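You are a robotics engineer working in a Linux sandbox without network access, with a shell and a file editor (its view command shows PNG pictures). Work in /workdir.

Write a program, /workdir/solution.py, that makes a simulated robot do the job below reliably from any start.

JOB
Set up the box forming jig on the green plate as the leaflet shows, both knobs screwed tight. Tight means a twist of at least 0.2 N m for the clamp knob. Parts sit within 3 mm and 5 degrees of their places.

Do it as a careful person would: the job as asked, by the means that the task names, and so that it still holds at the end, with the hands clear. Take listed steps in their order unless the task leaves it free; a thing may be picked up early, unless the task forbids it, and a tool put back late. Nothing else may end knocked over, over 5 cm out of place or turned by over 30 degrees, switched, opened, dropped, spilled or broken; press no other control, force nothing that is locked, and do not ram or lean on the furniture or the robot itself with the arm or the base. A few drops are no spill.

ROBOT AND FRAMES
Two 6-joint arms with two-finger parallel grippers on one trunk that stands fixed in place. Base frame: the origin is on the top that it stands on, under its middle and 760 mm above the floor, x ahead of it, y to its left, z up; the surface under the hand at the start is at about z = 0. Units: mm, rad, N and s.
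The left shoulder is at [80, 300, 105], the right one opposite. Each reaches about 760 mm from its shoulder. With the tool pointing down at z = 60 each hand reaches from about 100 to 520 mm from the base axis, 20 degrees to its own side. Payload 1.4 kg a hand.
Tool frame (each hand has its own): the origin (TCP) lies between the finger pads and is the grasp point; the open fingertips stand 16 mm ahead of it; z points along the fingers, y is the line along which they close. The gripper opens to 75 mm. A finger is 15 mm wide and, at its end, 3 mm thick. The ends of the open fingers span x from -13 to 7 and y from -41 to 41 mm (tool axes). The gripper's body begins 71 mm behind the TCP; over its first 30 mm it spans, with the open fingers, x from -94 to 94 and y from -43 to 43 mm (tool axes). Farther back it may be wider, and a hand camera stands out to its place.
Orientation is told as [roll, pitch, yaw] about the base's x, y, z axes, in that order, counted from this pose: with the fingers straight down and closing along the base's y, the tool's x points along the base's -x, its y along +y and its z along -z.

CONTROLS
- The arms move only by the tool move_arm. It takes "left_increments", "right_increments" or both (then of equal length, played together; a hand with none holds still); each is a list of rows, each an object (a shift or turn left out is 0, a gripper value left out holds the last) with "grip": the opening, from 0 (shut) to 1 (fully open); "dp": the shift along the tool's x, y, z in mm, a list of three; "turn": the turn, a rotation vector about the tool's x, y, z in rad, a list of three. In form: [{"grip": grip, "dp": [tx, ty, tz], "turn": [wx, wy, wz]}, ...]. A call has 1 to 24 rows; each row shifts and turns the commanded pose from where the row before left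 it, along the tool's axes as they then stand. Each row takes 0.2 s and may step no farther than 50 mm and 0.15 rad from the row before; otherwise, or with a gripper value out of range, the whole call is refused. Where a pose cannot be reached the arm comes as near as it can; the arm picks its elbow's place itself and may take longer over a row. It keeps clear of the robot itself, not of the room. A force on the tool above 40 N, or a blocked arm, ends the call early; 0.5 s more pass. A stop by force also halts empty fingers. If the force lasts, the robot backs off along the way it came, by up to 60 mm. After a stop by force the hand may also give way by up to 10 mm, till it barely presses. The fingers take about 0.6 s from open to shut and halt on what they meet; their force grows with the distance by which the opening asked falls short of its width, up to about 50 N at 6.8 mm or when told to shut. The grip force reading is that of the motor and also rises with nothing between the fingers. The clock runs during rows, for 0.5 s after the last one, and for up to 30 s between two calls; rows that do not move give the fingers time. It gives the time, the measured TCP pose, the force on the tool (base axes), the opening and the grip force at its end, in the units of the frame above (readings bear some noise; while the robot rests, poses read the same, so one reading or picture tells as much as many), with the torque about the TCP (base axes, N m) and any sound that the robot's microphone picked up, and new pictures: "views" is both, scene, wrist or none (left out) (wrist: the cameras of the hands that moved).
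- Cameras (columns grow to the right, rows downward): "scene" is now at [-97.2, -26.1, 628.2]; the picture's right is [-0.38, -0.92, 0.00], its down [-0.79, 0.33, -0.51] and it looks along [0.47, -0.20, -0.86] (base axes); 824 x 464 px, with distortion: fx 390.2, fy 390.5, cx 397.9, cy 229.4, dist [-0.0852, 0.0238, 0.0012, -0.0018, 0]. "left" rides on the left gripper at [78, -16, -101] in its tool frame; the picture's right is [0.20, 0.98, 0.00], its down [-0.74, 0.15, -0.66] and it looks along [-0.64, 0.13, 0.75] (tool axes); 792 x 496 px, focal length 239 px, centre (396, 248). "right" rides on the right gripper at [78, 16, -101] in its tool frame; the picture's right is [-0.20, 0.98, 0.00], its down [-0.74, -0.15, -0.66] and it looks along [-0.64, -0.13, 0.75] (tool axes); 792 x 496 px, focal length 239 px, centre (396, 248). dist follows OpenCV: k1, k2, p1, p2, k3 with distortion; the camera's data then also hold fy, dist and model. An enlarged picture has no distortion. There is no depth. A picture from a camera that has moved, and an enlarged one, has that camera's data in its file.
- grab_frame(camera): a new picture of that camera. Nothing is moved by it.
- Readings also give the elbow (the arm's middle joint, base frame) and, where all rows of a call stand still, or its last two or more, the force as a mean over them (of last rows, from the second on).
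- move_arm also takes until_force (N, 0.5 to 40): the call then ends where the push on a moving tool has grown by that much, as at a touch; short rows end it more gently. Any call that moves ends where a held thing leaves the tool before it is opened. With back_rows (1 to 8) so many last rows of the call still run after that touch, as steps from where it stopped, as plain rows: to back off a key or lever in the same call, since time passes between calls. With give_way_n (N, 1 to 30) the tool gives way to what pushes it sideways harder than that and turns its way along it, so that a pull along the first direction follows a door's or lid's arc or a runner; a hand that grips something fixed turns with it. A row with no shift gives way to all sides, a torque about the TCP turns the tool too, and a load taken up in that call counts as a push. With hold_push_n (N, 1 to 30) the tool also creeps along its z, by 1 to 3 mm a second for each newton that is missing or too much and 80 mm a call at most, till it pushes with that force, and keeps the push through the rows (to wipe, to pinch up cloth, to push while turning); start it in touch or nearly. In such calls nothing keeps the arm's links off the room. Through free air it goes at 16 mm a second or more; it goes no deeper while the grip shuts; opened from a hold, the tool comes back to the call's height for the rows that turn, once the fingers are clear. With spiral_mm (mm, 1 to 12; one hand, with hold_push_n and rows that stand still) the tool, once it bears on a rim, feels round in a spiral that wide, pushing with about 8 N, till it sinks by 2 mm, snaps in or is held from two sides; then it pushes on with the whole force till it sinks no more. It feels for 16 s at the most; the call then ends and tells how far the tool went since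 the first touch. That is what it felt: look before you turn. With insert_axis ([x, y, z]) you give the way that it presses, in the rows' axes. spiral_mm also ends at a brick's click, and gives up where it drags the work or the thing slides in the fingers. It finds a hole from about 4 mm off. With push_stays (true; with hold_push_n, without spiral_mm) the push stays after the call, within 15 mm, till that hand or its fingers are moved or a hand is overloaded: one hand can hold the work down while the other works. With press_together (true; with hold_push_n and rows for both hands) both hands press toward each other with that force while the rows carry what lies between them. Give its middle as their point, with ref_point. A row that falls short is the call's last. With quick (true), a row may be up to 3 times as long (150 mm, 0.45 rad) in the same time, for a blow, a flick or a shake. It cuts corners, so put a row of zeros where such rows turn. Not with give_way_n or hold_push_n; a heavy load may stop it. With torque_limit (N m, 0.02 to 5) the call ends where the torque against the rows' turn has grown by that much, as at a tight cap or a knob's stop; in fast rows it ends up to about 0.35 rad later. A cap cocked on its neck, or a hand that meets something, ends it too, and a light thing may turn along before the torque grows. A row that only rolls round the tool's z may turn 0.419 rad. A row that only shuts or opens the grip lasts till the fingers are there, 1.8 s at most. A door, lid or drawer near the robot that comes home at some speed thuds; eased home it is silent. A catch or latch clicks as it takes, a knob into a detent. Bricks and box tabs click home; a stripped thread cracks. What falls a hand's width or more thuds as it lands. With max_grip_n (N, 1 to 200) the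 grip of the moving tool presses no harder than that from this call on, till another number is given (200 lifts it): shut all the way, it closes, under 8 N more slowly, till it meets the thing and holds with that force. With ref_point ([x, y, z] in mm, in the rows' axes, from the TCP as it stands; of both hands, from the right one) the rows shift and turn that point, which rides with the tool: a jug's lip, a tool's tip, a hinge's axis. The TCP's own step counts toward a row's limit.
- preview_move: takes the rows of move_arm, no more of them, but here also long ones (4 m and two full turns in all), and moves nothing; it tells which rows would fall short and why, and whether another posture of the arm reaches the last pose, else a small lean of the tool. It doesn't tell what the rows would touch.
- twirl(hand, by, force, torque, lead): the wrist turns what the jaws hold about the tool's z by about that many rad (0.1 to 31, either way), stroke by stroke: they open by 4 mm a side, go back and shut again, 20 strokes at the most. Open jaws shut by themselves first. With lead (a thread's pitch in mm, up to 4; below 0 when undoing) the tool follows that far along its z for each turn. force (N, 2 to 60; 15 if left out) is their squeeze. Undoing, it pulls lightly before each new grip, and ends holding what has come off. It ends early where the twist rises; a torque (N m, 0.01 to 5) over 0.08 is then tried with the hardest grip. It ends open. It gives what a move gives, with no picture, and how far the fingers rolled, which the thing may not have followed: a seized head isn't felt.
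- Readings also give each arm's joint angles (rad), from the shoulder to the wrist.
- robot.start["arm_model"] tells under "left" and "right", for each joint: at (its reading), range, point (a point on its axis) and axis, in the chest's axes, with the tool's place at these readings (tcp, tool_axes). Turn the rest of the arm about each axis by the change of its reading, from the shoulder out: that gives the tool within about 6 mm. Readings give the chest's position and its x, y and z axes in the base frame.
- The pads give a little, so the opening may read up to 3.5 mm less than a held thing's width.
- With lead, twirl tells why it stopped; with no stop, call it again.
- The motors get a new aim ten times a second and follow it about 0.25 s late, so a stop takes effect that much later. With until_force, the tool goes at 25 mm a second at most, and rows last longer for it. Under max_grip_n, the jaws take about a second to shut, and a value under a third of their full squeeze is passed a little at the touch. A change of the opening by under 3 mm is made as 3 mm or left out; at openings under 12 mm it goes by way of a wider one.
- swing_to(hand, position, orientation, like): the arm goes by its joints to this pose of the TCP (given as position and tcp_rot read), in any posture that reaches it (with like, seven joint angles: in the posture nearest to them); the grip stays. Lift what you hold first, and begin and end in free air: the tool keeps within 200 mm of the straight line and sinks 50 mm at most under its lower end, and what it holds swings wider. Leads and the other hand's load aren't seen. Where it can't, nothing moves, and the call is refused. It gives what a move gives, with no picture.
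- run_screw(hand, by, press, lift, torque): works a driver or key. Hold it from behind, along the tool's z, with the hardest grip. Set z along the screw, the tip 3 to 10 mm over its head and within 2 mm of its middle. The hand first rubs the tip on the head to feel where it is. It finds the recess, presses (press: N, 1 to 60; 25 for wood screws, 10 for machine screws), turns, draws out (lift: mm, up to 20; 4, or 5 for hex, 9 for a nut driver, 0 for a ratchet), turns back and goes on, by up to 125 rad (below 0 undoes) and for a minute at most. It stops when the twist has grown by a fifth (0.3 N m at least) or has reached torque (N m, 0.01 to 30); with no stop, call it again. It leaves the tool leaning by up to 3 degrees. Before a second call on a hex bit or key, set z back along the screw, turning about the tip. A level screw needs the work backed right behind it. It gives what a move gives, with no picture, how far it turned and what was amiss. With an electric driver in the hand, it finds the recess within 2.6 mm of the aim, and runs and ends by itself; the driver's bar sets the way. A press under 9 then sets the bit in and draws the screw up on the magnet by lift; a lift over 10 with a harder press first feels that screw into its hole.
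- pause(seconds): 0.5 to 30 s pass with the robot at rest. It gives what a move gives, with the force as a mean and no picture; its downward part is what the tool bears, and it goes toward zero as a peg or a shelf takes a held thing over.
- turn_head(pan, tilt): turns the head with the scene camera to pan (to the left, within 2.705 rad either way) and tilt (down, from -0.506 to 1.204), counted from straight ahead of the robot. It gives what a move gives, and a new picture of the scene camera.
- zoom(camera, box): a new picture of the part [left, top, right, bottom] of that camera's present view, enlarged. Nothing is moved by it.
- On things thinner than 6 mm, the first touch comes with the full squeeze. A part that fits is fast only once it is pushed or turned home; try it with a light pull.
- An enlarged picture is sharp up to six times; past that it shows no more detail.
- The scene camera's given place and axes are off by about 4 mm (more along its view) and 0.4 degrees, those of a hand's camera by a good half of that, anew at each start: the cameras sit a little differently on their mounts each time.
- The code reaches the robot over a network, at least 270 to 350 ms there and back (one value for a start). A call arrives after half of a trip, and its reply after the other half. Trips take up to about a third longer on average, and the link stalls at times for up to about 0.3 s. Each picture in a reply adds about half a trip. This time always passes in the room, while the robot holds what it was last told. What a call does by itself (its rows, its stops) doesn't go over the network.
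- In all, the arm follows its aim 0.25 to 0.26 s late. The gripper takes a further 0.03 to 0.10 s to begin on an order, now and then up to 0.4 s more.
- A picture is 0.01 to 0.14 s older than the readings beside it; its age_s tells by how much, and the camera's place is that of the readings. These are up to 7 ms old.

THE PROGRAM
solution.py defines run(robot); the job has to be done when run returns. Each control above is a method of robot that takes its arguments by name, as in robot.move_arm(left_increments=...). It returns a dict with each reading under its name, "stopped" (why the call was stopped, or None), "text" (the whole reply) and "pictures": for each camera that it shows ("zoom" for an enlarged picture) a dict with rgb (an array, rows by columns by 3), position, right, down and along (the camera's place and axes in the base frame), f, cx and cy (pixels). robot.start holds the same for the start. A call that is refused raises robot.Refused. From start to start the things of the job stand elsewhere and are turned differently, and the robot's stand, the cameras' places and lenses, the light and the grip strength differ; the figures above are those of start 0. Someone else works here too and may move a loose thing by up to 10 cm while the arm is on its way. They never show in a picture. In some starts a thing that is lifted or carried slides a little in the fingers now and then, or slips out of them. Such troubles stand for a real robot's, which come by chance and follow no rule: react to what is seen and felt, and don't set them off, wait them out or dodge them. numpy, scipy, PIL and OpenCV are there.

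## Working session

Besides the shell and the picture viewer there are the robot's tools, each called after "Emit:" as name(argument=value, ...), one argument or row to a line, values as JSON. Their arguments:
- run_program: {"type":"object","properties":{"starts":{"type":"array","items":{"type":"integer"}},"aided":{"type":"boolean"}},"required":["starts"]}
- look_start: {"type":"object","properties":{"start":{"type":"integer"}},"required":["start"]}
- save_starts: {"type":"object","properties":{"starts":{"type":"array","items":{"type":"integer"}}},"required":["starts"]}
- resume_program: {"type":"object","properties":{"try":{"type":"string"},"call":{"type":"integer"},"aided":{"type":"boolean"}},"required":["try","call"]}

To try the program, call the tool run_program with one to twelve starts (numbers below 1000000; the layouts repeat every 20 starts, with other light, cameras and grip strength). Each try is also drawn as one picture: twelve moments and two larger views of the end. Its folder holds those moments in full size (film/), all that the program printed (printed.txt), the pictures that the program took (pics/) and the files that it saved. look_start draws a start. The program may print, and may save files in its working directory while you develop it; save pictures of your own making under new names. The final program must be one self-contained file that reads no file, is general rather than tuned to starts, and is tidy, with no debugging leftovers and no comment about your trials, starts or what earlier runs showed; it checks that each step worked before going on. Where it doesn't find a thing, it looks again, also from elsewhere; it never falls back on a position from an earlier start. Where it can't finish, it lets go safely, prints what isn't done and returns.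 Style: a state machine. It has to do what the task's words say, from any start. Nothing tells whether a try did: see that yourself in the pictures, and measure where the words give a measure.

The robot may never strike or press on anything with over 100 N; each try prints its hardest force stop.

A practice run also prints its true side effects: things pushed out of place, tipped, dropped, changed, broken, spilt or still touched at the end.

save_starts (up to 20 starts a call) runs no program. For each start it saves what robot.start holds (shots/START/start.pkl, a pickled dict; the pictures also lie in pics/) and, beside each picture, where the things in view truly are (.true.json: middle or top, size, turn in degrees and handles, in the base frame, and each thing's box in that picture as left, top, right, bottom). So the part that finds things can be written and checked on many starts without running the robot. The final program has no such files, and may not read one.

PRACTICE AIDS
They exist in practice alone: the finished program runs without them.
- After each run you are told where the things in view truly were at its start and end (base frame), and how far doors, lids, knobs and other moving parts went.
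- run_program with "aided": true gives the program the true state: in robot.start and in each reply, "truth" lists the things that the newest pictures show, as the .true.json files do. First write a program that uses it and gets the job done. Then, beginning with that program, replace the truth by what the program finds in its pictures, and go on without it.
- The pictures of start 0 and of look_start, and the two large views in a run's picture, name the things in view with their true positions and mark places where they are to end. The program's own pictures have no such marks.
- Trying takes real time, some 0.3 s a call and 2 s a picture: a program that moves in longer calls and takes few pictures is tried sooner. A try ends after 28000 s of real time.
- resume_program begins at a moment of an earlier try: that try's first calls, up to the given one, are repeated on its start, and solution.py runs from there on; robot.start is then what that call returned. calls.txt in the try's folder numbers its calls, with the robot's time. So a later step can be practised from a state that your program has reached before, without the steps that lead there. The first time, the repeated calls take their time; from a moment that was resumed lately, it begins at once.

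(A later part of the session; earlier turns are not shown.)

```bash
cd /workdir; cat src/i_job.py
```

```text
# ---------------------------------------------------------------- the job

class Job:
    """The state machine. Each state is a method that does one step, checks it and names the next state."""
    SETBACKS, TWIST, PITCH = 40, 0.36, 1.0

    def __init__(self, robot):
        self.robot = robot
        self.arms = [Arm(robot, hand) for hand in HANDS]
        self.bench = Bench(robot, self.arms)
        self.state, self.plan, self.mapping = 'survey', None, np.eye(4)
        self.setbacks, self.head_view, self.searches, self.doubts, self.calibrated = 0, 0, 0, 0, False

    def step(self):
        try:
            self.state = getattr(self, self.state)()
        except (Setback, self.robot.Refused, ValueError) as trouble:
            print('Setback in state %s: %s' % (self.state, trouble))
            self.setbacks += 1
            self.shun()
            self.state = 'recover' if self.setbacks < self.SETBACKS else 'finish' if self.setbacks == self.SETBACKS else None

    def shun(self):
        """Makes the hand's pose at which a step failed dearer, so that the next plan differs."""
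        plan = self.plan
        if self.state in ('approach', 'grip') and plan:
            plan.arm.shunned.append(plan.part.pose @ plan.grasp)
        elif self.state in ('carry', 'aim', 'retry', 'insert', 'thread') and plan.arm.load:
            plan.arm.shunned.append(plan.target @ plan.grasp)

    def run(self):
        while self.state:
            self.step()
        undone = [slot.kind for slot in self.bench.slots if not slot.done]
        print('Not done: %s.' % ', '.join(undone) if undone else 'The jig is set up.')

    def make_way(self, arm=None):
        for other in self.arms:
            if other is not arm:
                other.park(self.bench.terrain())

    def look(self, arm, focus=None):
        view = self.bench.look(arm, focus)
        self.mapping = view.mapping
        return view

    def goal(self, height):
        """The hand's pose that holds its load this high above the target."""
        plan = self.plan
        return self.mapping @ pose(None, plan.aside + UP * height) @ plan.target @ inverse(plan.arm.load.pose)

    def height(self):
        return self.plan.arm.pose[2, 3] - self.goal(0)[2, 3]

    def survey(self):
        self.make_way()
        self.head_view += 1
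        self.bench.survey(self.head_view - 1)
        self.head_view = 0
        return 'choose' if self.calibrated else 'calibrate'

    def calibrate(self):
        """Each hand's camera sees the plate from two sides, which shows the errors of that arm."""
        for arm in self.arms:
            self.make_way(arm)
            way = self.bench.plate.pose[:2, 3] - arm.chain.foot[:2]
            place, good = arm.chain.foot[:2] + min(length(way), 390) * unit(way), 0
            for turn in (0, -0.8, 0.4, -0.4):
                arm.travel(hand_down(*place, 95, math.atan2(way[1], way[0]) + turn * arm.outward), self.bench.terrain())
                good += self.look(arm).shows(self.bench.plate)
                if good == 2:
                    break
            else:
                raise Setback('the %s hand does not see the plate' % arm.name)
        self.calibrated = True
        return 'choose'

    def plan_for(self, part):
        """The next transfer of this part; where no slot is within easy reach, it may lead to a stage."""
        bench = self.bench
        others = Terrain([body for body in bench.loose if body is not part], floor=0)
        places = [(bench.plate.pose @ slot.frame, slot) for slot in bench.slots if slot.kind == part.kind and not slot.part]
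        places = [place for place in places if others.gap(place[0], part.shape.points(), 3) > -3]
        source, terrain = bench.terrain(part, part), bench.terrain(part)
        plan = first_transfer(part, places, self.arms, source, terrain) if places else None
        if not plan or plan.cost > 8:
            places += [(frame, None) for frame in bench.stages(part, terrain)]
            plan = first_transfer(part, places, self.arms, source, terrain) if places else None
        return plan if plan and plan.cost < np.inf else None

    def choose(self):
        open_slots = [slot for slot in self.bench.slots if not slot.done]
        if not open_slots:
            return 'inspect'
        kind = open_slots[0].kind
        if any(slot.part for slot in open_slots if slot.kind == kind):
            return 'tighten'
        parts = [part for part in self.bench.loose if part.kind == kind]
        plans = [plan for plan in map(self.plan_for, parts) if plan]
        if not plans:
            return 'search'
        self.plan = min(plans, key=lambda plan: plan.cost)
        return 'approach'

    def search(self):
        """Looks for a missing part from the head's other poses, then with the hands' cameras."""
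        bench = self.bench
        kind = next(slot.kind for slot in bench.slots if not slot.done)
        bench.loose = [part for part in bench.loose if part.kind != kind]
        self.searches += 1
        if self.searches > 6:
            return 'finish'
        self.make_way()
        for number in (1, 2):
            finder = bench.scene(number)
            bench.spot(finder, bench.ghosts)
            if any(self.plan_for(part) for part in bench.loose if part.kind == kind):
                return 'choose'
        bench.loose = [part for part in bench.loose if part.kind != kind]
        for arm, radius, bearing in itertools.product(self.arms, (330, 200), (-55, -10, 35)):
            bearing = (bearing + 11 * (self.searches % 3 - 1)) * DEG * arm.outward
            tool = flat(*arm.chain.foot, bearing) @ hand_down(radius, 0, 135)
            if arm.slack(tool) > arm.SLACK and bench.terrain().gap(tool, hand_points(arm.width), 12) > 6:
                self.make_way(arm)
                arm.travel(tool, bench.terrain())
                bench.spot_in(self.look(arm))
                if any(self.plan_for(part) for part in bench.loose if part.kind == kind):
                    return 'choose'
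        bench.ghosts = []
        return 'survey'

    def approach(self):
        """Goes over the part and looks whether it still lies as planned."""
        bench, part = self.bench, self.plan.part
        for _ in range(4):
            arm = self.plan.arm
            self.make_way(arm)
            arm.grip(self.plan.width + PLAY)
            arm.travel(raised(self.plan.hover(part.pose), 5), bench.terrain())
            view = self.look(arm, part)
            if not view.confirms(part):
                found = bench.find_again(view, part)
                self.doubts += 1
                if not found or self.doubts % 3 == 0:
                    bench.ghosts.append(part.pose[:3, 3])
                    raise Setback('the %s is not where it was' % part.kind)
                return 'choose'
            part.trusted = True
            for other in [other for other in bench.loose if view.misses(other)]:
                if not bench.find_again(view, other):
                    bench.loose.append(other)
            for slot in bench.slots:
                if not slot.part and slot.holds(bench.plate, part):
                    bench.loose.remove(part)
                    slot.take(bench.plate, part)
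                    return 'choose'
            part.loosen(1.5, 1.5, 2, 3)
            width, self.plan = self.plan.width, self.plan_for(part)
            if not self.plan:
                raise Setback('the %s cannot be gripped' % part.kind)
            gap = difference(self.plan.hover(part.pose), arm.pose)
            if self.plan.arm is arm and self.plan.width == width and length(gap[:2]) < 15 and length(gap[3:]) < 25 * DEG:
                return 'grip'
        raise Setback('no grasp of the %s holds good' % part.kind)

    def grip(self):
        plan, arm, part = self.plan, self.plan.arm, self.plan.part
        arm.settle(raised(self.mapping @ plan.hover(part.pose), -8), 1.2)
        if not self.look(arm, part).shows(part):
            raise Setback('the %s is not where it was' % part.kind)
        tool = self.mapping @ part.pose @ plan.grasp
        along = unit(UP - tool[:3, 1] * tool[2, 1])
        arm.shift(pose(None, along * 24) @ tool)
        arm.settle(tool, 1.0)
        arm.grip(0)
        if abs(arm.width - plan.width) > 4.5:
            self.bench.ghosts.append(part.pose[:3, 3])
            raise Setback('the jaws have missed the %s' % part.kind)
        self.bench.vacate(part)
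        offset = difference(inverse(arm.pose) @ tool, np.eye(4)) * [1, 0, 1, 0, 1, 0]
        arm.load, plan.source = Load(part, nudged(np.eye(4), offset) @ inverse(plan.grasp), arm.width), part.pose
        arm.shift(raised(arm.pose, LIFT))
        return 'carry'

    def carry(self):
        plan = self.plan
        plan.arm.travel(self.goal(plan.entry + 14), self.bench.terrain())
        return 'aim'

    def aim(self):
        """Lines the part up just above its place, by pictures that show both."""
        plan, arm, entry = self.plan, self.plan.arm, self.plan.entry
        for _ in range(5):
            view = self.look(arm)
            if view.misses(*self.bench.jig()) and plan.slot:
                raise Setback('the plate is not where it was')
            if view.grasp_support < 0.4:
                raise Setback('the %s does not lie in the hand as it should' % plan.part.kind)
            gap = difference(self.goal(entry + 4), arm.pose)
            if length(gap[:2]) < 1.0 and abs(gap[2]) < 3 and length(gap[3:]) < 1.0 * DEG:
                break
            arm.settle(self.goal(entry + 4), 0.6)
        return 'thread' if plan.slot and plan.slot.twist else 'insert'

    def retry(self):
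        """Rises from a place that the part did not enter, to aim again, from the second time on a little to one side."""
        plan = self.plan
        plan.arm.nudge(10)
        plan.arm.settle(self.goal(plan.slot.entry + 6), 2.0)
        plan.tries += 1
        plan.aside = circle(1.5 * (plan.tries > 1), 0, 4)[plan.tries % 4]
        if plan.tries > 5:
            raise Setback('the %s does not go in' % plan.part.kind)
        return 'aim'

    def insert(self):
        plan, arm, entry = self.plan, self.plan.arm, self.plan.entry
        for level in np.linspace(entry - 9, -3, math.ceil((entry - 6) / 11) + 1):
            arm.shift(self.goal(level), 4.0)
            if self.height() > max(level + 5.5, 1.5):
                arm.shift(self.goal(level), 4.0)
            if self.height() > max(level + 6, 9 if plan.part.kind == 'stick' else 4) and plan.slot:
                return 'retry'
            if plan.slot and plan.part.kind == 'former' and 0 < level < 12:
                self.centre()
        return 'release'

    def centre(self):
        """The former has play in its pocket, so it is lined up once more just above the plate."""
        arm = self.plan.arm
        for _ in range(3):
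            self.look(arm)
            if length(difference(self.goal(0), arm.pose)[:2]) < 0.7:
                return
            arm.settle(self.goal(6), 0.6)

    def thread(self):
        """Presses the knob on its stud, turns it and tries by a light pull whether the thread has caught."""
        plan, arm = self.plan, self.plan.arm
        arm.shift(self.goal(plan.slot.entry - 8), 4.0)
        arm.shift(swivelled(arm.pose, -plan.slot.twist))
        pressed = self.height()
        arm.nudge(19)
        if self.height() > pressed + 2.5:
            arm.nudge(5)
            arm.shift(swivelled(arm.pose, plan.slot.twist))
            return 'retry'
        arm.nudge(-10)
        plan.outcome = swivelled(raised(plan.target, plan.slot.entry - 1), -plan.slot.twist)
        return 'release'

    def release(self):
        plan, arm, part, bench = self.plan, self.plan.arm, self.plan.part, self.bench
        part.pose = plan.outcome
        part.loosen(*((2, 3, 3, 3) if plan.slot else (4, 2, 3, 6)))
        bench.loose.append(part)
        arm.load = None
        arm.grip(arm.width + PLAY)
        arm.shift(raised(arm.pose, lift_for(part.shape, part.pose, arm.pose)))
        view = self.look(arm, part)
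        if not view.shows(part):
            raise Setback('the %s is not where it was put' % part.kind)
        if plan.slot and plan.slot.holds(bench.plate, part):
            bench.loose.remove(part)
            plan.slot.take(bench.plate, part)
            bench.ghosts, self.searches, self.doubts = [], 0, 0
        elif plan.slot:
            raise Setback('the %s does not sit in its place' % part.kind)
        bench.check_jig(view)
        return 'choose'

    def tighten(self):
        """Runs a knob down its thread stroke by stroke, and twists it tight."""
        bench = self.bench
        slot = next(slot for slot in bench.slots if slot.part and not slot.done)
        knob, seat, reach = slot.part, (bench.plate.pose @ slot.frame)[:3, 3], PINCHES['knob'][0][0][2] + 7.0
        arm, yaw, span = widest_stroke(self.arms, seat + UP * reach, bench.terrain(knob))
        self.make_way(arm)
        arm.grip(42)
        arm.travel(hand_down(*seat + UP * (reach + LIFT), yaw), bench.terrain())
        height, friction, stopped = knob.pose[2, 3] - seat[2], [0.05], False
        for stroke in range(30):
            if stroke % 4 == 0 or stopped:
                knob.pose = flat(*seat + UP * height, yaw_of(knob.pose))
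                knob.loosen(0.5, 1.5, 0.5, 5)
                view = self.look(arm, knob)
                if view.misses(*bench.jig()) or view.misses(knob):
                    raise Setback('the knob is not on its stud')
                height = max(0, knob.pose[2, 3] - seat[2])
            start = self.mapping @ hand_down(*seat + UP * (reach + height), yaw)
            arm.settle(start, 1.2)
            arm.grip(0)
            if abs(arm.width - 26) > 3:
                raise Setback('the jaws have missed the knob')
            if stopped and self.twist(arm, np.median(friction)):
                arm.grip(42)
                arm.shift(raised(arm.pose, LIFT))
                knob.pose = flat(*seat, yaw_of(knob.pose))
                slot.done = True
                return 'choose'
            sink = min(height, self.PITCH * span / (2 * math.pi))
            press = 4 if stroke < 2 and height > slot.entry / 2 else 0
            stopped = arm.shift(raised(swivelled(start, -span), -sink - press), torque_limit=0.25)
            if not stopped:
                friction.append(abs(arm.torque))
                height -= sink
            arm.grip(42)
            arm.shift(start)
        raise Setback('the knob does not get tight')

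    def twist(self, arm, friction):
        """Turns on in small steps and tells whether the twist has grown enough beyond the joints' friction."""
        twists = []
        for _ in range(18):
            arm.play([{'turn': [0, 0, 0.06]}, {}, {}])
            twists.append(arm.torque - friction)
            if len(twists) > 1 and min(twists[-2:]) > self.TWIST:
                break
        arm.play([{'turn': [0, 0, -0.12]}])
        self.twists = twists
        return sorted(twists)[-2] > 0.27

    def recover(self):
        """Puts down what a hand still holds, opens the jaws, rises, and begins anew from a look at everything."""
        for arm in self.arms:
            if arm.load and self.plan.slot:
                self.plan.target, self.plan.outcome, self.plan.slot = self.plan.source, self.plan.source, None
                arm.shift(raised(arm.pose, 15))
                return 'carry'
            if not arm.parked:
                self.let_go(arm)
        return 'survey'

    def let_go(self, arm):
        if arm.load:
            drop = self.bench.terrain().gap(arm.pose, carry(arm.load.pose, arm.load.shape.points()), 2)
            arm.load = None
            arm.shift(raised(arm.pose, -drop), 8.0)
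        arm.grip(min(arm.width + PLAY, arm.OPEN))
        arm.play(arm.rows([arm.upward(arm.pose, max(arm.pose[2, 3], min(arm.pose[2, 3] + 50, 135)))], 20.0))

    def inspect(self):
        """With the hands clear, looks whether every part still sits in its place."""
        self.make_way()
        self.bench.survey(0)
        return 'finish' if all(slot.done for slot in self.bench.slots) else 'choose'

    def finish(self):
        for arm in self.arms:
            if not arm.parked:
                self.let_go(arm)
        self.make_way()


def run(robot):
    Job(robot).run()
```

```bash
cd /workdir; cat src/d_arm.py src/e_motion.py src/g_plan.py
```

```text
# ---------------------------------------------------------------- arms

def spins(axis, angles):
    """Poses turned about the x, y or z axis (0, 1 or 2) by each of the angles."""
    result = np.tile(np.eye(4), np.shape(angles) + (1, 1))
    i, j = (axis + 1) % 3, (axis + 2) % 3
    result[..., i, i] = result[..., j, j] = np.cos(angles)
    result[..., j, i], result[..., i, j] = np.sin(angles), -np.sin(angles)
    return result


class Chain:
    """Kinematics of one arm, for many poses at once. The arm's plane is written as radius + i height."""
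    BULK, BULK_RADII = np.array([[78, 0, -101, 1], [-44, 0, -100, 1], [-44, 0, -166, 1]]).T, (58, 118, 118)

    def __init__(self, start, hand):
        model, used = start['arm_model'][hand], [0, 1, 3, 4, 5, 6]
        chest = pose(np.array(start['chest axes']).T, start['chest position'])
        points = carry(chest, np.array(model['point'])[used])
        axes = unit(np.array(model['axis'])[used] @ chest[:3, :3].T)
        signs = np.where([1, 0, 0, 0, 1, 1], -np.sign(axes[0, 2]), 1)
        axes *= signs[:, None]
        tool = chest @ pose(upright(np.array(model['tool_axes']).T), model['tcp'])
        centre = points[5] + axes[5] * ((points[4] - points[5]) @ axes[5])
        wrist = pose(upright(np.column_stack([axes[4], np.cross(axes[5], axes[4]), axes[5]])), centre)
        self.foot, self.hand = points[0] * [1, 1, 0], inverse(wrist) @ tool
        radial = unit((centre - self.foot) * [1, 1, 0])
        self.shoulder, elbow, end, centre = (complex((p - self.foot) @ radial, p[2]) for p in (*points[1:4], centre))
        self.upper, self.fore = abs(elbow - self.shoulder), abs(end - elbow)
        self.stub = (centre - end) * np.exp(1j * math.atan2(-axes[4, 2], axes[4] @ radial))
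        limits = (np.array(model['range'])[used].T - np.array(model['at'])[used]) * signs + self.angles(tool)
        self.low, self.high = np.sort(limits, 0)

    def angles(self, frames):
        """Joint angles, counted from the stretched arm; not a number where a pose is too far away."""
        wrist = frames @ inverse(self.hand)
        x, y, z = np.moveaxis(wrist[..., :3, 3] - self.foot, -1, 0)
        bearing = np.arctan2(y, x)
        turn = spins(2, -bearing) @ wrist
        pitch = np.arctan2(turn[..., 0, 2], turn[..., 2, 2])
        reach = np.hypot(x, y) + 1j * z - self.stub * np.exp(-1j * pitch) - self.shoulder
        cosine = (self.upper ** 2 + abs(reach) ** 2 - self.fore ** 2) / (2 * self.upper * abs(reach))
        upper = np.angle(reach) + np.arccos(np.clip(cosine, -1, 1))
        fore = np.angle(reach - self.upper * np.exp(1j * upper))
        result = np.stack([-bearing, -upper, upper - fore, pitch + fore, -np.arcsin(np.clip(turn[..., 1, 2], -1, 1)),
                           np.arctan2(turn[..., 1, 0], turn[..., 1, 1])], -1)
        return np.where(np.abs(cosine)[..., None] < 1, result, np.nan)

    def frames(self, angles):
        upper, fore, pitch = np.moveaxis(np.cumsum(angles[..., 1:4], -1), -1, 0)
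        centre = self.shoulder + self.upper * np.exp(-1j * upper) + self.fore * np.exp(-1j * fore) \
            + self.stub * np.exp(-1j * pitch)
        wrist = spins(1, pitch) @ spins(0, angles[..., 4]) @ spins(2, angles[..., 5])
        wrist[..., 0, 3], wrist[..., 2, 3] = centre.real, centre.imag
        return pose(None, self.foot) @ spins(2, -angles[..., 0]) @ wrist @ self.hand

    def slack(self, angles):
        """How far the joints are from their limits, the elbow from being straight, and the hand from the upper arm."""
        room = np.minimum(angles - self.low, self.high - angles).min(-1)
        x, y, z = np.moveaxis((self.frames(angles * [0, 1, 1, 1, 1, 1]) @ self.BULK)[..., :3, :], -2, 0)
        along = (x - self.foot[0] + 1j * z - self.shoulder) * np.exp(1j * angles[..., 1:2])
        apart = np.hypot(abs(along - np.clip(along.real, 0, self.upper)), y - self.foot[1]) - self.BULK_RADII
        return np.nan_to_num(np.min([room, angles[..., 2] - 0.3, apart.min(-1) / 110], 0), nan=-1.0)


class Calibration:
    """Where a hand truly is: a Kalman filter on the errors of the arm's foot, its joints and its camera's mount."""
    NOISE = spread(0.6, 0.4, 0.12, 0.15)

    def __init__(self, chain, mount):
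        self.chain, self.mount = chain, mount
        self.errors = np.zeros(18)
        self.doubt = np.diag(np.array([15, 15, 8, DEG, 1.3 * DEG, DEG] + [1.5 * DEG] * 3 + [2.5 * DEG] * 3
                                      + [1.5, 1.5, 2.0] + [0.3 * DEG] * 3) ** 2)

    def foot(self, errors):
        foot = pose(None, self.chain.foot)
        return nudged(foot, errors[:6]) @ inverse(foot)

    def hand(self, angles, errors=None):
        errors = self.errors if errors is None else errors
        return self.foot(errors) @ self.chain.frames(angles + errors[6:12])

    def camera(self, angles, errors=None):
        errors = self.errors if errors is None else errors
        return self.hand(angles, errors) @ nudged(self.mount, errors[12:])

    def lens(self):
        return nudged(self.mount, self.errors[12:])

    def angles(self, frames):
        """The motor angles that truly bring the hand to these poses."""
        return self.chain.angles(inverse(self.foot(self.errors)) @ frames) - self.errors[6:12]

    def rates(self, model, angles):
        here = model(angles)
        return np.column_stack([difference(model(angles, self.errors + step), here) / 1e-4
                                for step in np.eye(18) * 1e-4])

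    def camera_doubt(self, angles):
        rates = self.rates(self.camera, angles)
        return rates @ self.doubt @ rates.T + 4 * self.NOISE

    def learn(self, model, angles, seen, noise):
        """Takes in that the hand or the camera (model) was seen at this pose."""
        before = self.errors
        for _ in range(3):
            rates = self.rates(model, angles)
            gain = self.doubt @ rates.T @ np.linalg.inv(rates @ self.doubt @ rates.T + noise + self.NOISE)
            self.errors = before + gain @ (difference(seen, model(angles)) + rates @ (self.errors - before))
        self.doubt = self.doubt - gain @ rates @ self.doubt
        self.doubt = (self.doubt + self.doubt.T) / 2


def read_pose(reply, hand):
    return pose(Rotation.from_euler('xyz', reply[hand + '_tcp_rot']).as_matrix() @ DOWN, reply[hand + '_position'])
# ---------------------------------------------------------------- motion

class Setback(Exception):
    """A step did not go as planned."""


class Terrain:
    """A height map of the bench in steps of 1 mm, for keeping the hand and its load clear."""
    CORNER, SIZE = np.array([-150, -850]), (950, 1700)

    def __init__(self, bodies, low=None, floor=BOARD_TOP):
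        """Boards may lie anywhere but close to the part low, which shows by its foot how high the ground is."""
        self.heights, self.widened = np.full(self.SIZE, floor, np.float32), {}
        if low is not None:
            corners = carry(low.pose, low.shape.corners)
            (x0, y0), (x1, y1) = self.cells(corners.min(0) - 35), self.cells(corners.max(0) + 35)
            self.heights[x0:x1, y0:y1] = np.clip(corners[:, 2].min(), 0, floor)
        for body in bodies:
            for planes, middle, radius, _ in body.shape.solids:
                normals = planes[:, :3] @ body.pose[:3, :3].T
                self.draw(normals, planes[:, 3] - normals @ body.pose[:3, 3], carry(body.pose, middle), radius)

    def cells(self, points):
        return np.clip(np.round(points[..., :2] - self.CORNER).astype(int), 0, np.array(self.SIZE) - 1)

    def draw(self, normals, offsets, middle, radius):
        (x0, y0), (x1, y1) = self.cells(middle - radius), self.cells(middle + radius + 1)
        x, y = np.arange(x0, x1)[:, None] + self.CORNER[0], np.arange(y0, y1)[None] + self.CORNER[1]
        top, bottom = np.inf, -np.inf
        for (a, b, c), d in zip(normals, offsets):
            level = -(a * x + b * y + d) / (c if abs(c) > 1e-4 else 1e-4)
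            top, bottom = (top, np.maximum(bottom, level)) if c < -1e-4 else (np.minimum(top, level), bottom)
        patch = self.heights[x0:x1, y0:y1]
        patch[:] = np.where(top > bottom, np.maximum(patch, top), patch)

    def gap(self, frames, points, margin):
        """For each pose: how high the points lie above whatever stands within the margin of them."""
        if margin not in self.widened:
            disc = cv2.getStructuringElement(cv2.MORPH_ELLIPSE, (2 * margin + 1,) * 2)
            self.widened[margin] = cv2.dilate(self.heights, disc)
        world = points @ np.swapaxes(frames[..., :3, :3], -1, -2) + frames[..., None, :3, 3]
        cells = self.cells(world)
        return (world[..., 2] - self.widened[margin][cells[..., 0], cells[..., 1]]).min(-1)


class Arm:
    """Moves one hand. Poses are true ones. Each move adds to the motors' aim what the last reading still lacks."""
    SLACK, OPEN = 0.04, 75.0

    def __init__(self, robot, name):
        self.robot, self.name, self.chain = robot, name, Chain(robot.start, name)
        self.note(robot.start)
        read = read_pose(robot.start, name)
        self.model = Calibration(self.chain, inverse(read) @ Picture(robot.start['pictures'][name]).told)
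        self.model.learn(self.model.hand, self.angles, read, spread(8, 8, 4, 4))
        self.outward = math.copysign(1, self.chain.foot[1])
        self.parked, self.load, self.shunned = False, None, []

    def note(self, reply):
        self.angles = self.chain.angles(read_pose(reply, self.name))
        self.width, self.torque = reply[self.name + '_grip_width'], reply[self.name + '_wrist_torque'][2]
        return reply

    @property
    def pose(self):
        return self.model.hand(self.angles)

    def body(self):
        """The arm as it stands, roughly."""
        shape, chain = Shape(), self.chain
        elbow = chain.shoulder + chain.upper * np.exp(-1j * self.angles[1])
        end = elbow + chain.fore * np.exp(-1j * self.angles[1:3].sum())
        joints = [carry(flat(*chain.foot, -self.angles[0]), [p.real, 0, p.imag]) for p in (chain.shoulder, elbow, end)]
        for a, b in zip(joints, joints[1:]):
            shape.solid(np.concatenate([joint + circle(40, z, 8) for joint in (a, b) for z in (-25, 25)]))
        shape.solid(carry(self.pose, hand_points(self.width)))
        return Body(shape, np.eye(4))

    def picture(self):
        return Picture(self.robot.grab_frame(camera=self.name)['pictures'][self.name])

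    def slack(self, frames):
        return self.chain.slack(self.model.angles(frames))

    def play(self, rows, **options):
        """Runs the rows and tells whether the torque limit ended them; any other stop is a setback."""
        self.parked = False
        for i in range(0, len(rows), 24):
            stopped = self.note(self.robot.move_arm(**{self.name + '_increments': rows[i:i + 24]}, **options))['stopped']
            if stopped and 'torque_limit' in options and 'torque' in stopped:
                return True
            if self.load and (self.width < self.load.width - 7 or 'left the tool' in (stopped or '')):
                self.load = None
                raise Setback('the part has left the %s hand' % self.name)
            if stopped:
                raise Setback(stopped)
        return False

    def rows(self, legs, step):
        """Rows along legs of closely spaced motor angles; each leg begins and ends gently."""
        if any(np.isnan(leg).any() or self.chain.slack(leg[-1]) < min(-0.01, self.chain.slack(leg[0]) - 0.01) for leg in legs):
            raise Setback('the way is out of reach')
        rows, here = [], self.chain.frames(self.angles)
        for leg in legs:
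            frames = self.chain.frames(leg)
            twists = np.array([difference(b, a) for a, b in zip(frames, frames[1:])])
            effort = np.maximum(np.linalg.norm(twists[:, :3], axis=1) / step, np.linalg.norm(twists[:, 3:], axis=1) / 0.13)
            effort = np.concatenate([[0], np.cumsum(effort + 1e-9)])
            paces = np.ones(math.ceil(effort[-1] + 1) if effort[-1] > 0.5 else 1)
            paces[[0, -1]] = 0.5
            marks = np.cumsum(paces) / paces.sum() * effort[-1]
            for frame in self.chain.frames(np.column_stack([np.interp(marks, effort, joint) for joint in leg.T])):
                move = inverse(here) @ frame
                rows.append({'dp': move[:3, 3].tolist(), 'turn': rotation_vector(move[:3, :3]).tolist()})
                here = frame
        return rows

    def shift(self, target, step=20.0, **options):
        """Moves in a straight line."""
        here = self.pose
        frames = np.array([between(here, target, share) for share in np.linspace(0, 1, 30)])
        return self.play(self.rows([self.model.angles(frames)], step), **options)

    def nudge(self, height):
        """Raises or lowers the aim; the soft joints turn what the hand cannot follow into a push."""
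        self.shift(raised(self.pose, height), 6.0)

    def settle(self, target, tolerance=0.8):
        """Corrects for the joints' friction and sag until the readings agree with the target."""
        for _ in range(6):
            gap = difference(target, self.pose)
            if length(gap[:2]) < tolerance and abs(gap[2]) < 1.5 * tolerance and length(gap[3:]) < tolerance * DEG:
                return
            self.shift(target)
        gap = difference(target, self.pose)
        if length(gap[:3]) > 6 or length(gap[3:]) > 5 * DEG:
            raise Setback('the %s hand does not reach its aim' % self.name)

    def upward(self, frame, height):
        """Motor angles on the way up from a pose; the hand leans outward where it cannot point down."""
        lean = np.cross(frame[:3, 3] - self.chain.foot, UP)
        leans = np.array([nudged(frame, np.append([0, 0, 0], unit(lean) * angle)) for angle in np.arange(0, 0.9, 0.03)])
        frames = np.repeat(leans[None], 12, 0)
        frames[:, :, 2, 3] = np.linspace(frame[2, 3], max(height, frame[2, 3]), 12)[:, None]
        angles = self.model.angles(frames)
        slack = self.chain.slack(angles)
        slack = np.minimum(slack, min(self.SLACK, slack[0, 0]))
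        return angles[np.arange(12), slack.argmax(1)]

    def travel(self, target, terrain):
        """Goes up, across and down to the target, as low as is clear for the hand and its load."""
        here, points = self.pose, hand_points(self.width)
        if self.load:
            points = np.concatenate([points, carry(self.load.pose, self.load.shape.points())])
        for height in np.arange(max(here[2, 3], target[2, 3]), 300, 12):
            up, down = self.upward(here, height), self.upward(target, height)[::-1]
            across = np.linspace(up[-1], down[0], 80)
            if terrain.gap(self.model.hand(across), points, 12).min() > 12:
                break
        else:
            raise Setback('there is no clear way')
        self.play(self.rows([leg for leg in (up, across, down) if not np.abs(leg[-1] - leg[0]).max() < 0.003], 40.0))

    def grip(self, opening):
        self.play([{'grip': float(np.clip(opening / self.OPEN, 0, 1))}])

    def park(self, terrain):
        """Swings out to its own side, clear of the other arm and of the scene camera's view."""
        if not self.parked:
            swung = flat(*self.chain.foot, self.outward * 88 * DEG)
            self.travel(swung @ pose(rotation([0, -25 * DEG, 0]) @ DOWN, [390, 0, 190]), terrain)
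            self.parked = True


# ---------------------------------------------------------------- choosing grasps

X, Y = np.eye(3)[:2]
# Middle between the jaws, line along which they close, width, how far that middle lies ahead of the TCP, cost.
PINCHES = {'block': [((0, 13, 15), X, 44, 10, 0), ((13, 0, 15), Y, 44, 10, 0), ((-10, 13, 15), Y, 18, 10, 1),
                     ((13, -10, 15), X, 18, 10, 1), ((-8, 13, 15), UP, 30, 10, 1), ((13, -8, 15), UP, 30, 10, 1),
                     ((13, 13, 15), UP, 30, 10, 1)],
           'fence': [((0, 0, 12), Y, 30, 9, 0), ((25, 0, 12), Y, 30, 9, 2), ((0, 0, 12), UP, 24, 9, 0),
                     ((25, 0, 12), UP, 24, 9, 2)],
           'knob': [((0, 0, 14), Y, 26, 6.5, 0), ((0, 0, 10), Y, 26, 6.5, 1)],
           'former': [((0, 0, 35), Y, 20, 6, 0)],
           'stick': [((0, 0, 86), Y, 21, 9, 0), ((0, 0, 58), Y, 16, 9, 1)]}
# In how many turns about its upright axis a part looks and works the same.
SYMMETRY = {'block': 1, 'fence': 2, 'knob': 24, 'former': 2, 'stick': 24}
PLAY, LIFT = 11.0, 40.0


def lift_for(shape, frame, tools):
    """How far the hand has to rise from a grasp to be clear of the part."""
    return np.maximum(LIFT, carry(frame, shape.corners)[:, 2].max() + 24 - tools[..., 2, 3])


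def shortfall(value, wish, least):
    """Nothing above the wish, growing to one at the least value, and infinite below that."""
    return np.where(value < least, np.inf, np.maximum(wish - value, 0) / (wish - least))


class Grasps:
    """All the ways to take one kind of part: poses of the tool in the part's frame, with widths and costs."""

    def __init__(self, kind):
        self.shape, rows = SHAPES[kind], {}
        self.turns = spins(2, np.arange(SYMMETRY[kind]) * 2 * math.pi / SYMMETRY[kind])
        for pinch, (point, axis, width, depth, cost) in enumerate(PINCHES[kind]):
            first, hand = X if axis is UP else UP, hand_points(width + 6)
            for pitch, side, shallower in itertools.product(range(0, 360, 15), (-1, 1), (0, 4)):
                along = rotation(axis * pitch * DEG) @ first
                frame = pose(np.column_stack([np.cross(side * axis, along), side * axis, along]),
                             point - along * (depth + shallower))
                points = carry(frame, hand)
                if all((points @ planes[:, :3].T + planes[:, 3]).max(1).min() > 2 for planes, *_ in self.shape.solids):
                    rows[pitch, pinch, side, shallower] = frame, width, cost / 2 + shallower / 4
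        self.frames, self.widths, self.base = (np.array(column) for column in zip(*rows.values()))
        index = {key: i for i, key in enumerate(rows)}
        self.neighbours = np.array([[index.get(((key[0] + step) % 360, *key[1:]), i) for step in (0, -15, 15)]
                                    for key, i in index.items()])

    def costs(self, arm, frame, terrain, twist=0.0):
        """For each turn of the part at this pose and each grasp, the cost to this arm; infinite where it cannot be made.

        With a twist, the hand has to point down and be able to turn that far clockwise.
        """
        tools = (frame @ self.turns)[:, None] @ self.frames
        steep = np.arccos(np.clip(-tools[..., 2, 2], -1, 1))
        costs, fair = np.full(steep.shape, np.inf), steep < (5 if twist else 65) * DEG
        lifted, twisted = tools[fair], tools[fair] @ flat(0, 0, 0, twist)
        lifted[:, 2, 3] += lift_for(self.shape, frame, lifted)
        slack = np.zeros(steep.shape)
        slack[fair] = np.min([arm.slack(each) for each in (tools[fair], lifted, twisted)], 0)
        for width in np.unique(self.widths):
            chosen, points = (slack > 0.04) & (self.widths == width), hand_points(width + PLAY)
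            fingers, body = points[points[:, 2] > -40], points[points[:, 2] <= -40]
            tight = np.minimum(terrain.gap(tools[chosen], fingers, 2), terrain.gap(tools[chosen], body, 6) - 4)
            roomy = np.minimum(terrain.gap(tools[chosen], fingers, 6), terrain.gap(tools[chosen], body, 15) / 6)
            costs[chosen] = 2.5 * shortfall(slack[chosen], 0.25, 0.04) + 5 * shortfall(slack[chosen], 0.11, 0.04) \
                + 0.7 * np.clip(3.5 - roomy, 0, 3.5) + 6 * shortfall(tight, 1.5, -3)
        for tool in arm.shunned:
            near = np.linalg.norm(tools[..., :3, 3] - tool[:3, 3], axis=-1) < 12
            costs += 3 * (near & ((tools * tool)[..., :3, :3].sum((2, 3)) > 2.95))
        return costs + self.base + (steep / (30 * DEG)) ** 2


GRASPS = {kind: Grasps(kind) for kind in PINCHES}


class Transfer:
    """One carrying of a part: by which arm, in which grasp, to which pose, and to which slot of the jig if to any.

    The hand lets go at the target; a part that is let go aslant tips over to the outcome.
    """

    def __init__(self, cost, part, arm, grasp, width, target, outcome, slot):
        self.cost, self.part, self.arm, self.grasp, self.width = cost, part, arm, grasp, width
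        self.target, self.outcome, self.slot, self.source = target, outcome, slot, part.pose
        self.tries, self.aside = 0, np.zeros(3)

    @property
    def entry(self):
        """The height above the target at which the part is lined up; a stick may have to clear its cup."""
        return self.slot.entry if self.slot else 22 if self.part.kind == 'stick' else 10

    def hover(self, frame):
        tool = frame @ self.grasp
        return raised(tool, lift_for(self.part.shape, frame, tool))


def first_transfer(part, places, arms, source, terrain):
    """The first carrying on the cheapest way to a slot. Places are pairs of a pose and its slot, or None for a stage."""
    grasps, regrip = GRASPS[part.kind], 8.0
    putting = np.array([[grasps.costs(arm, frame, terrain, slot.twist if slot else 0) for arm in arms]
                        for frame, slot in places])
    taking = np.array([grasps.costs(arm, part.pose, source) for arm in arms])
    for arm, costs in zip(arms, taking):
        alike = ((part.pose @ grasps.turns)[:, None] @ grasps.frames * arm.pose)[..., :3, :3].sum((2, 3))
        costs += 0.6 + 2 * part.trusted if arm.parked else 0.15 * np.arccos(np.clip((alike - 1) / 2, -1, 1))
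    table = putting.min(2)
    squat = [not slot and np.ptp(carry(frame, grasps.shape.corners)[:, 2]) < 45 for frame, slot in places]
    tipping = table[:, :, grasps.neighbours] + np.where(np.array(squat)[:, None, None, None], [0, 3, 3], [0, np.inf, np.inf])
    letting = tipping.min(3)
    rest = np.array([0.0 if slot else np.inf for _, slot in places])
    for _ in range(4):
        rest = np.minimum(rest, regrip + (table + (letting + rest[:, None, None]).min(0)).min((1, 2)))
    totals = taking.min(1) + letting + rest[:, None, None]
    place, hand, i = np.unravel_index(totals.argmin(), totals.shape)
    j = grasps.neighbours[i, tipping[place, hand, i].argmin()]
    taken, put = grasps.turns[taking[hand, :, i].argmin()], grasps.turns[putting[place, hand, :, j].argmin()]
    frame, slot = places[place]
    grasp, outcome = taken @ grasps.frames[i], frame @ put @ inverse(taken)
    target = frame @ put @ grasps.frames[j] @ inverse(grasp)
    lowest = [carry(each, grasps.shape.corners)[:, 2].min() for each in (outcome, target)]
    return Transfer(totals[place, hand, i], part, arms[hand], grasp, grasps.widths[i], raised(target, lowest[0] - lowest[1]),
                    outcome, slot)


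def widest_stroke(arms, centre, terrain):
    """The arm, the first yaw and the span of the best clockwise stroke of a hand that points down at this point."""
    yaws, options = np.arange(72) * 5 * DEG, []
    tools = pose(None, centre) @ spins(2, yaws) @ pose(DOWN)
    for arm in arms:
        slack = np.minimum(arm.slack(tools), arm.slack(pose(None, UP * 25) @ tools))
        slack[terrain.gap(tools, hand_points(42), 2) < 0.5] = -1
        for steps in (32, 24, 16):
            least = np.min([np.roll(slack, i) for i in range(steps + 1)], 0)
            if least.max() > 0.05:
                options.append((steps + 5 * min(least.max(), 0.4) - 2 * arm.parked, arm, yaws[least.argmax()], steps * 5 * DEG))
    if not options:
        raise Setback('no hand can turn the knob')
    return max(options, key=lambda option: option[0])[1:]
```

```bash
cd /workdir; cat src/h_bench.py
```

```text
# ---------------------------------------------------------------- what is where

class Part(Body):
    """A part is trusted once a hand's camera has shown it clearly."""

    def __init__(self, kind, frame):
        super().__init__(SHAPES[kind], frame)
        self.kind, self.doubt, self.trusted = kind, None, False

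    def level(self):
        """A small part's tilt is hard to see: where it is slight, the part is taken to lie level. Tells whether it does."""
        rest, angle = nearest_rest(self.kind, self.pose)
        if self.kind not in SMALL or angle > 4 * DEG:
            return False
        middle, excess = self.shape.corners.mean(0), tilt_of(self.pose) - tilt_of(rest)
        turned = rotation(unit(np.cross(self.pose[:3, 2], UP)) * excess) @ self.pose[:3, :3]
        self.pose = pose(turned, carry(self.pose, middle) - turned @ middle)
        return True

    def loosen(self, xy, z, tilt, yaw):
        """Sets how far the pose may be off, in mm and degrees."""
        tilt = min(tilt, 1) if self.level() else tilt
        self.doubt = doubt_of(self.kind, self.pose, xy, z, tilt, yaw)


class Load(Body):
    """A part in a hand, with poses in the tool's frame: as it was taken, and as it was last seen."""

    def __init__(self, part, frame, width):
        super().__init__(part.shape, frame)
        self.kind, self.taken, self.width = part.kind, frame, width


class Slot:
    """A place in the jig, in the plate's frame. A part enters it at this height above its seat, a knob with a twist."""

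    def __init__(self, kind, frame, entry, twist=0.0):
        self.kind, self.frame, self.entry, self.twist = kind, frame, entry, twist
        self.part, self.done, self.queried = None, False, False

    def holds(self, plate, part):
        """Whether the part is on its pins, in its pocket or on its thread; nothing else could be so near its seat."""
        local = inverse(plate.pose @ self.frame) @ part.pose
        turned = 0 if self.kind in SMALL else wrap(yaw_of(local), 2 * math.pi / SYMMETRY[self.kind])
        aside, height, tilt = (4, self.entry + 4, 12) if self.twist else (7, 7, 5)
        return part.kind == self.kind and length(local[:2, 3]) < aside and -7 < local[2, 3] < height \
            and tilt_of(local) < tilt * DEG and abs(turned) < 4 * DEG

    def take(self, plate, part):
        """Books the part as being in this slot, with the pose that the slot forces on it."""
        seat = plate.pose @ self.frame
        local = inverse(seat) @ part.pose
        turned = yaw_of(local) if self.twist else 0
        shift = {'knob': UP * max(local[2, 3], 0), 'former': np.clip(local[:3, 3], -2, 2) * [1, 1, 0]}.get(self.kind, 0 * UP)
        part.pose, self.part, self.done = seat @ flat(*shift, turned), part, not self.twist


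def leaflet_slots():
    """The places of the parts, in the leaflet's order."""
    corners = ((87, 52), (-87, 52), (-87, -52), (87, -52))
    return [*(Slot('block', flat(*xy, PLATE_TOP, i * math.pi / 2), PIN_TOP - PLATE_TOP) for i, xy in enumerate(corners)),
            *(Slot('fence', flat(*xy, PLATE_TOP), STUD_TOP - PLATE_TOP) for xy in STUDS),
            *(Slot('knob', flat(*xy, PLATE_TOP + FENCE_TOP), STUD_TOP - PLATE_TOP - FENCE_TOP, 0.9) for xy in STUDS),
            Slot('former', flat(0, 0, PLATE_TOP), BLOCK_TOP),
            Slot('stick', flat(*SOCKET, PLATE_TOP), SOCKET_TOP - PLATE_TOP)]


def enlarged(robot, camera, whole, points, factor):
    """Enlarged parts of a camera's present view, round points that are given in the camera's frame."""
    half = whole.size / (2 * factor)
    middles = np.clip(whole.project(np.asarray(points)), half, whole.size - half)
    return [robot.zoom(camera=camera, box=np.concatenate([middle - half, middle + half]).tolist())['pictures']['zoom']
            for middle in middles]


class View:
    """A picture from a hand's camera, with an enlarged part where it looks at something small."""

    def __init__(self, arm, focus):
        lens = arm.model.lens()
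        self.arm, self.camera, self.pictures = arm, Body(None, arm.model.camera(arm.angles)), [arm.picture()]
        self.riders, self.fit, self.mapping = [Body(hand_shape(arm.width), inverse(lens))], None, np.eye(4)
        subject, eye = (arm.load, lens) if arm.load else (focus, self.camera.pose)
        if subject and subject.kind in SMALL:
            middle = carry(inverse(eye) @ subject.pose, subject.shape.corners.mean(0))
            factor = 4 if subject.kind == 'knob' else 2.5
            self.pictures += map(Picture, enlarged(arm.robot, arm.name, self.pictures[0], [middle], factor))
        if arm.load:
            self.examine(arm.load, Body(None, lens))
            self.riders.append(Body(arm.load.shape, inverse(lens) @ arm.load.pose))

    def examine(self, load, lens):
        """Finds how the part lies in the hand, first near to how it was taken."""
        pitch, roll = {'knob': (0.7, 5), 'former': (0.8, 0.7)}.get(load.kind, (3, 1.2))
        fits = []
        for slide, swing in ((2.5, pitch), (7, 12)):
            body = Body(load.shape, load.taken)
            doubt = np.diag(np.array([slide, 1.2, slide, 0.7 * DEG, swing * DEG, roll * DEG]) ** 2)
            fit = Fit([(self.pictures[-1], lens)], [body], {body: levered(doubt, load.taken[:3, 3])}, (), self.riders)
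            fits.append((fit.solve().support()[0] - 0.1 * len(fits), body.pose, fit))
            if fits[0][0] > 0.68:
                break
        self.grasp_support, load.pose, self.held = max(fits, key=lambda entry: entry[0])

    def shows(self, body):
        support, seen = self.fit.support(body)
        return support > 0.47 and seen > 15

    def confirms(self, part):
        """A part that has been moved may still match in half of its lines, so more is asked of it here."""
        return self.shows(part) and self.fit.closure(part) > (0.42 if part.trusted else 0.47 if part.kind == 'knob' else 0.55)

    def misses(self, *bodies):
        support, seen = self.fit.support(*bodies)
        return support < 0.3 and seen > 50


class Bench:
    """The plate, the parts and the obstacles as they were last seen."""
    HEAD_VIEWS = ((-0.3, 1.0, [(280, 130), (280, -150), (280, -430)]),
                  (0.35, 1.0, [(200, 330), (420, 280), (150, 90), (400, 0)]),
                  (-0.8, 0.95, [(200, -580), (440, -520), (150, -200), (420, -250)]))

    def __init__(self, robot, arms):
        self.robot, self.arms = robot, arms
        self.slots, self.loose, self.plate, self.ghosts, self.spare = leaflet_slots(), [], None, [], []
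        self.fixed = [Body(stand_shape([arm.chain.foot for arm in arms]), np.eye(4))]

    def jig(self):
        return [self.plate] + [slot.part for slot in self.slots if slot.part] if self.plate else []

    def whole_jig(self):
        shape = Shape()
        for body in self.jig():
            shape.join(body.shape, inverse(self.plate.pose) @ body.pose)
        return Body(shape, self.plate.pose)

    def move_jig(self, frame):
        change = frame @ inverse(self.plate.pose)
        for body in self.jig():
            body.pose = change @ body.pose

    def check_jig(self, view):
        """Each seated part that a hand's camera does not show is reason, once, for a new look from the head."""
        for slot in self.slots:
            if slot.part and not slot.queried and view.misses(slot.part):
                slot.queried = True
                raise Setback('a %s is not seen in its place' % slot.kind)

    def terrain(self, without=None, low=None):
        return Terrain([body for body in self.fixed + self.jig() + self.loose if body is not without], low)

    def vacate(self, part):
        """Books a part as taken. Where the former lay, there is room for other parts."""
        self.loose.remove(part)
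        if part.kind == 'former' and not self.spare:
            self.spare = [flat(*part.pose[:2, 3], BOARD_TOP * (part.pose[2, 3] > BOARD_TOP / 2))]

    def stages(self, part, terrain):
        """Poses in which a part may be put down to be gripped anew: on the plate's middle or where the former lay."""
        sites = [self.plate.pose @ flat(x, 0, PLATE_TOP) for x in (0, -45, 45)] + self.spare
        rests, middle = RESTS[part.kind][part.kind == 'stick':], part.shape.corners.mean(0)
        frames = [site @ flat(0, 0, 0, yaw) @ flat(*-carry(rest, middle)[:2]) @ rest
                  for site, rest, yaw in itertools.product(sites, rests, np.arange(12) * 30 * DEG)]
        return [frame for frame in frames if terrain.gap(raised(frame, 2), part.shape.points(), 7) > 0]

    def missing(self, kind):
        return sum(slot.kind == kind and not slot.part for slot in self.slots) - sum(part.kind == kind for part in self.loose)

    def scene(self, number):
        """A finder for a large picture from the head."""
        pan, tilt, aims = self.HEAD_VIEWS[number % len(self.HEAD_VIEWS)]
        overview = self.robot.turn_head(pan=pan, tilt=tilt)['pictures']['scene']
        whole = Picture(overview)
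        aims = carry(inverse(whole.told), [(x, y, BOARD_TOP) for x, y in aims])
        picture = mosaic(overview, enlarged(self.robot, 'scene', whole, aims, 2.45))
        finder = Finder(picture, Body(None, picture.told))
        for body in self.fixed + [arm.body() for arm in self.arms]:
            finder.explain(body, covers=True)
        return finder

    def find_jig(self, finder):
        """Finds the plate with what it holds; as it lies flat, it also corrects the camera's pose."""
        views = [(finder.picture, finder.camera)]
        jig = self.whole_jig() if self.plate else Body(SHAPES['plate'], None)
        if not self.plate or Fit(views, [jig], {jig: spread(6, 2, 0.2, 2)}, finder.known).solve().support()[0] < 0.45:
            found = finder.find('plate', 1, jig.shape)
            if not found:
                return False
            jig.pose = found[0]
            finder.known.pop()
        jig.pose = flat(*jig.pose[:2, 3], 0, yaw_of(jig.pose))
        Fit(views, [jig], {finder.camera: spread(4, 6, 0.4, 0.4), jig: spread(10, 0.05, 0.01, 2)}, finder.known).solve(0)
        self.plate = self.plate or Body(SHAPES['plate'], jig.pose)
        self.move_jig(jig.pose)
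        return True

    def survey(self, number):
        """Looks at everything anew from the head, with the arms out of the way."""
        finder = self.scene(number)
        if not self.find_jig(finder):
            raise Setback('the plate is not in sight')
        if len(self.fixed) == 1:
            self.fixed += [Body(SHAPES['leaflet'], frame) for frame in finder.find('leaflet', 1)]
            finder.explain(self.fixed[-1], covers=True)
        self.check_slots(finder)
        self.loose = []
        self.spot(finder, self.ghosts)

    def check_slots(self, finder):
        """Clears the slots whose parts are gone, and books parts that sit in the slots next to be filled."""
        views, seated = [(finder.picture, finder.camera)], [slot for slot in self.slots if slot.part]
        if seated:
            doubts = {slot.part: spread(0.3, 0.3, 0.1, 0.3) for slot in seated}
            self.check = fit = Fit(views, self.jig(), doubts, finder.known).solve(0)
            for slot in seated:
                support, seen = fit.support(slot.part)
                if support < 0.3 and seen > 20:
                    slot.part, slot.done = None, False
        empty = [slot for slot in self.slots if not slot.part]
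        for slot in [slot for slot in empty if slot.kind == empty[0].kind]:
            part = Part(slot.kind, raised(self.plate.pose @ slot.frame, slot.entry * bool(slot.twist) / 2))
            part.loosen(*{'knob': (0.5, 2, 1), 'former': (1.5, 0.3, 0.2), 'stick': (0.3, 0.3, 1)}.get(slot.kind, (0.4, 0.3, 0.2)), 0.5)
            fit = Fit(views, [part], {part: part.doubt}, finder.known + self.jig()).solve()
            slot.quality = finder.quality(slot.kind, part, fit), fit.support()[0]
            if finder.quality(slot.kind, part, fit) > 0.45 and slot.holds(self.plate, part):
                slot.take(self.plate, part)

    def spot(self, finder, ghosts=()):
        """Looks for the parts that are missing."""
        for body in self.jig() + self.loose:
            finder.explain(body)
        ground = Terrain(self.jig(), floor=0)
        for kind in ('former', 'stick', 'block', 'fence', 'knob'):
            if self.missing(kind) > 0:
                for frame in finder.find(kind, self.missing(kind), None, ground, ghosts):
                    part = Part(kind, frame)
                    part.loosen(3, 2, 4, 4)
                    sight = np.append(unit(finder.camera.pose[:3, 3] - frame[:3, 3]) * 5, [0, 0, 0])
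                    part.doubt += np.outer(sight, sight)
                    self.loose.append(part)
                    self.loose[-1].quality = finder.qualities.pop(0)

    def spot_in(self, view):
        if any(self.missing(kind) > 0 for kind in PINCHES):
            finder = Finder(view.pictures[0], view.camera)
            for body in self.fixed + [Body(rider.shape, view.camera.pose @ rider.pose) for rider in view.riders]:
                finder.explain(body, covers=True)
            self.spot(finder, self.ghosts)

    def find_again(self, view, part):
        """Gives up a loose part's pose and looks for it all over a hand's view."""
        self.loose.remove(part)
        missing = self.missing(part.kind)
        self.spot_in(view)
        return self.missing(part.kind) < missing

    def look(self, arm, focus=None):
        """Fits what a hand's camera shows. The view's mapping leads from the bench's poses to where that arm finds them."""
        view = View(arm, focus)
        camera, views = view.camera, [(picture, view.camera) for picture in view.pictures]
        near = [part for part in self.loose if length(part.pose[:3, 3] - arm.pose[:3, 3]) < 200 or part is focus]
        bodies, others = self.jig() + near, [part for part in self.loose if part not in near]
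        doubts = {camera: arm.model.camera_doubt(arm.angles)}
        rough = Fit(views[:1], self.jig(), dict(doubts), self.loose, view.riders)
        doubts.update({part: part.doubt for part in near})
        doubts.update({part: spread(0.5, 0.2, 0.2, 0.7) for part in self.jig()[1:] if part is not focus})
        if focus:
            doubts[focus] = focus.doubt
        view.fit = Fit(views, bodies, doubts, others, view.riders)
        support, seen = rough.solve().support()
        if support < 0.45 or seen < 40:
            camera.pose = rough.origin[0]
        for part in near + [focus] * (focus not in near + [None]):
            blockers = [body for body in bodies if body is not part]
            Fit(views[-1:] if part is focus else views[:1], [part], {part: part.doubt}, blockers, view.riders).solve()
        view.fit.solve(0)
        if view.shows(self.plate) and view.fit.support(self.plate)[1] > 60:
            arm.model.learn(arm.model.camera, arm.angles, camera.pose, view.fit.covariance(camera))
        for body, origin in zip(view.fit.free[1:], view.fit.origin[1:]):
            if not view.shows(body):
                body.pose = origin
        if focus:
            focus.level()
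        view.mapping = arm.model.camera(arm.angles) @ inverse(camera.pose)
        return view
```

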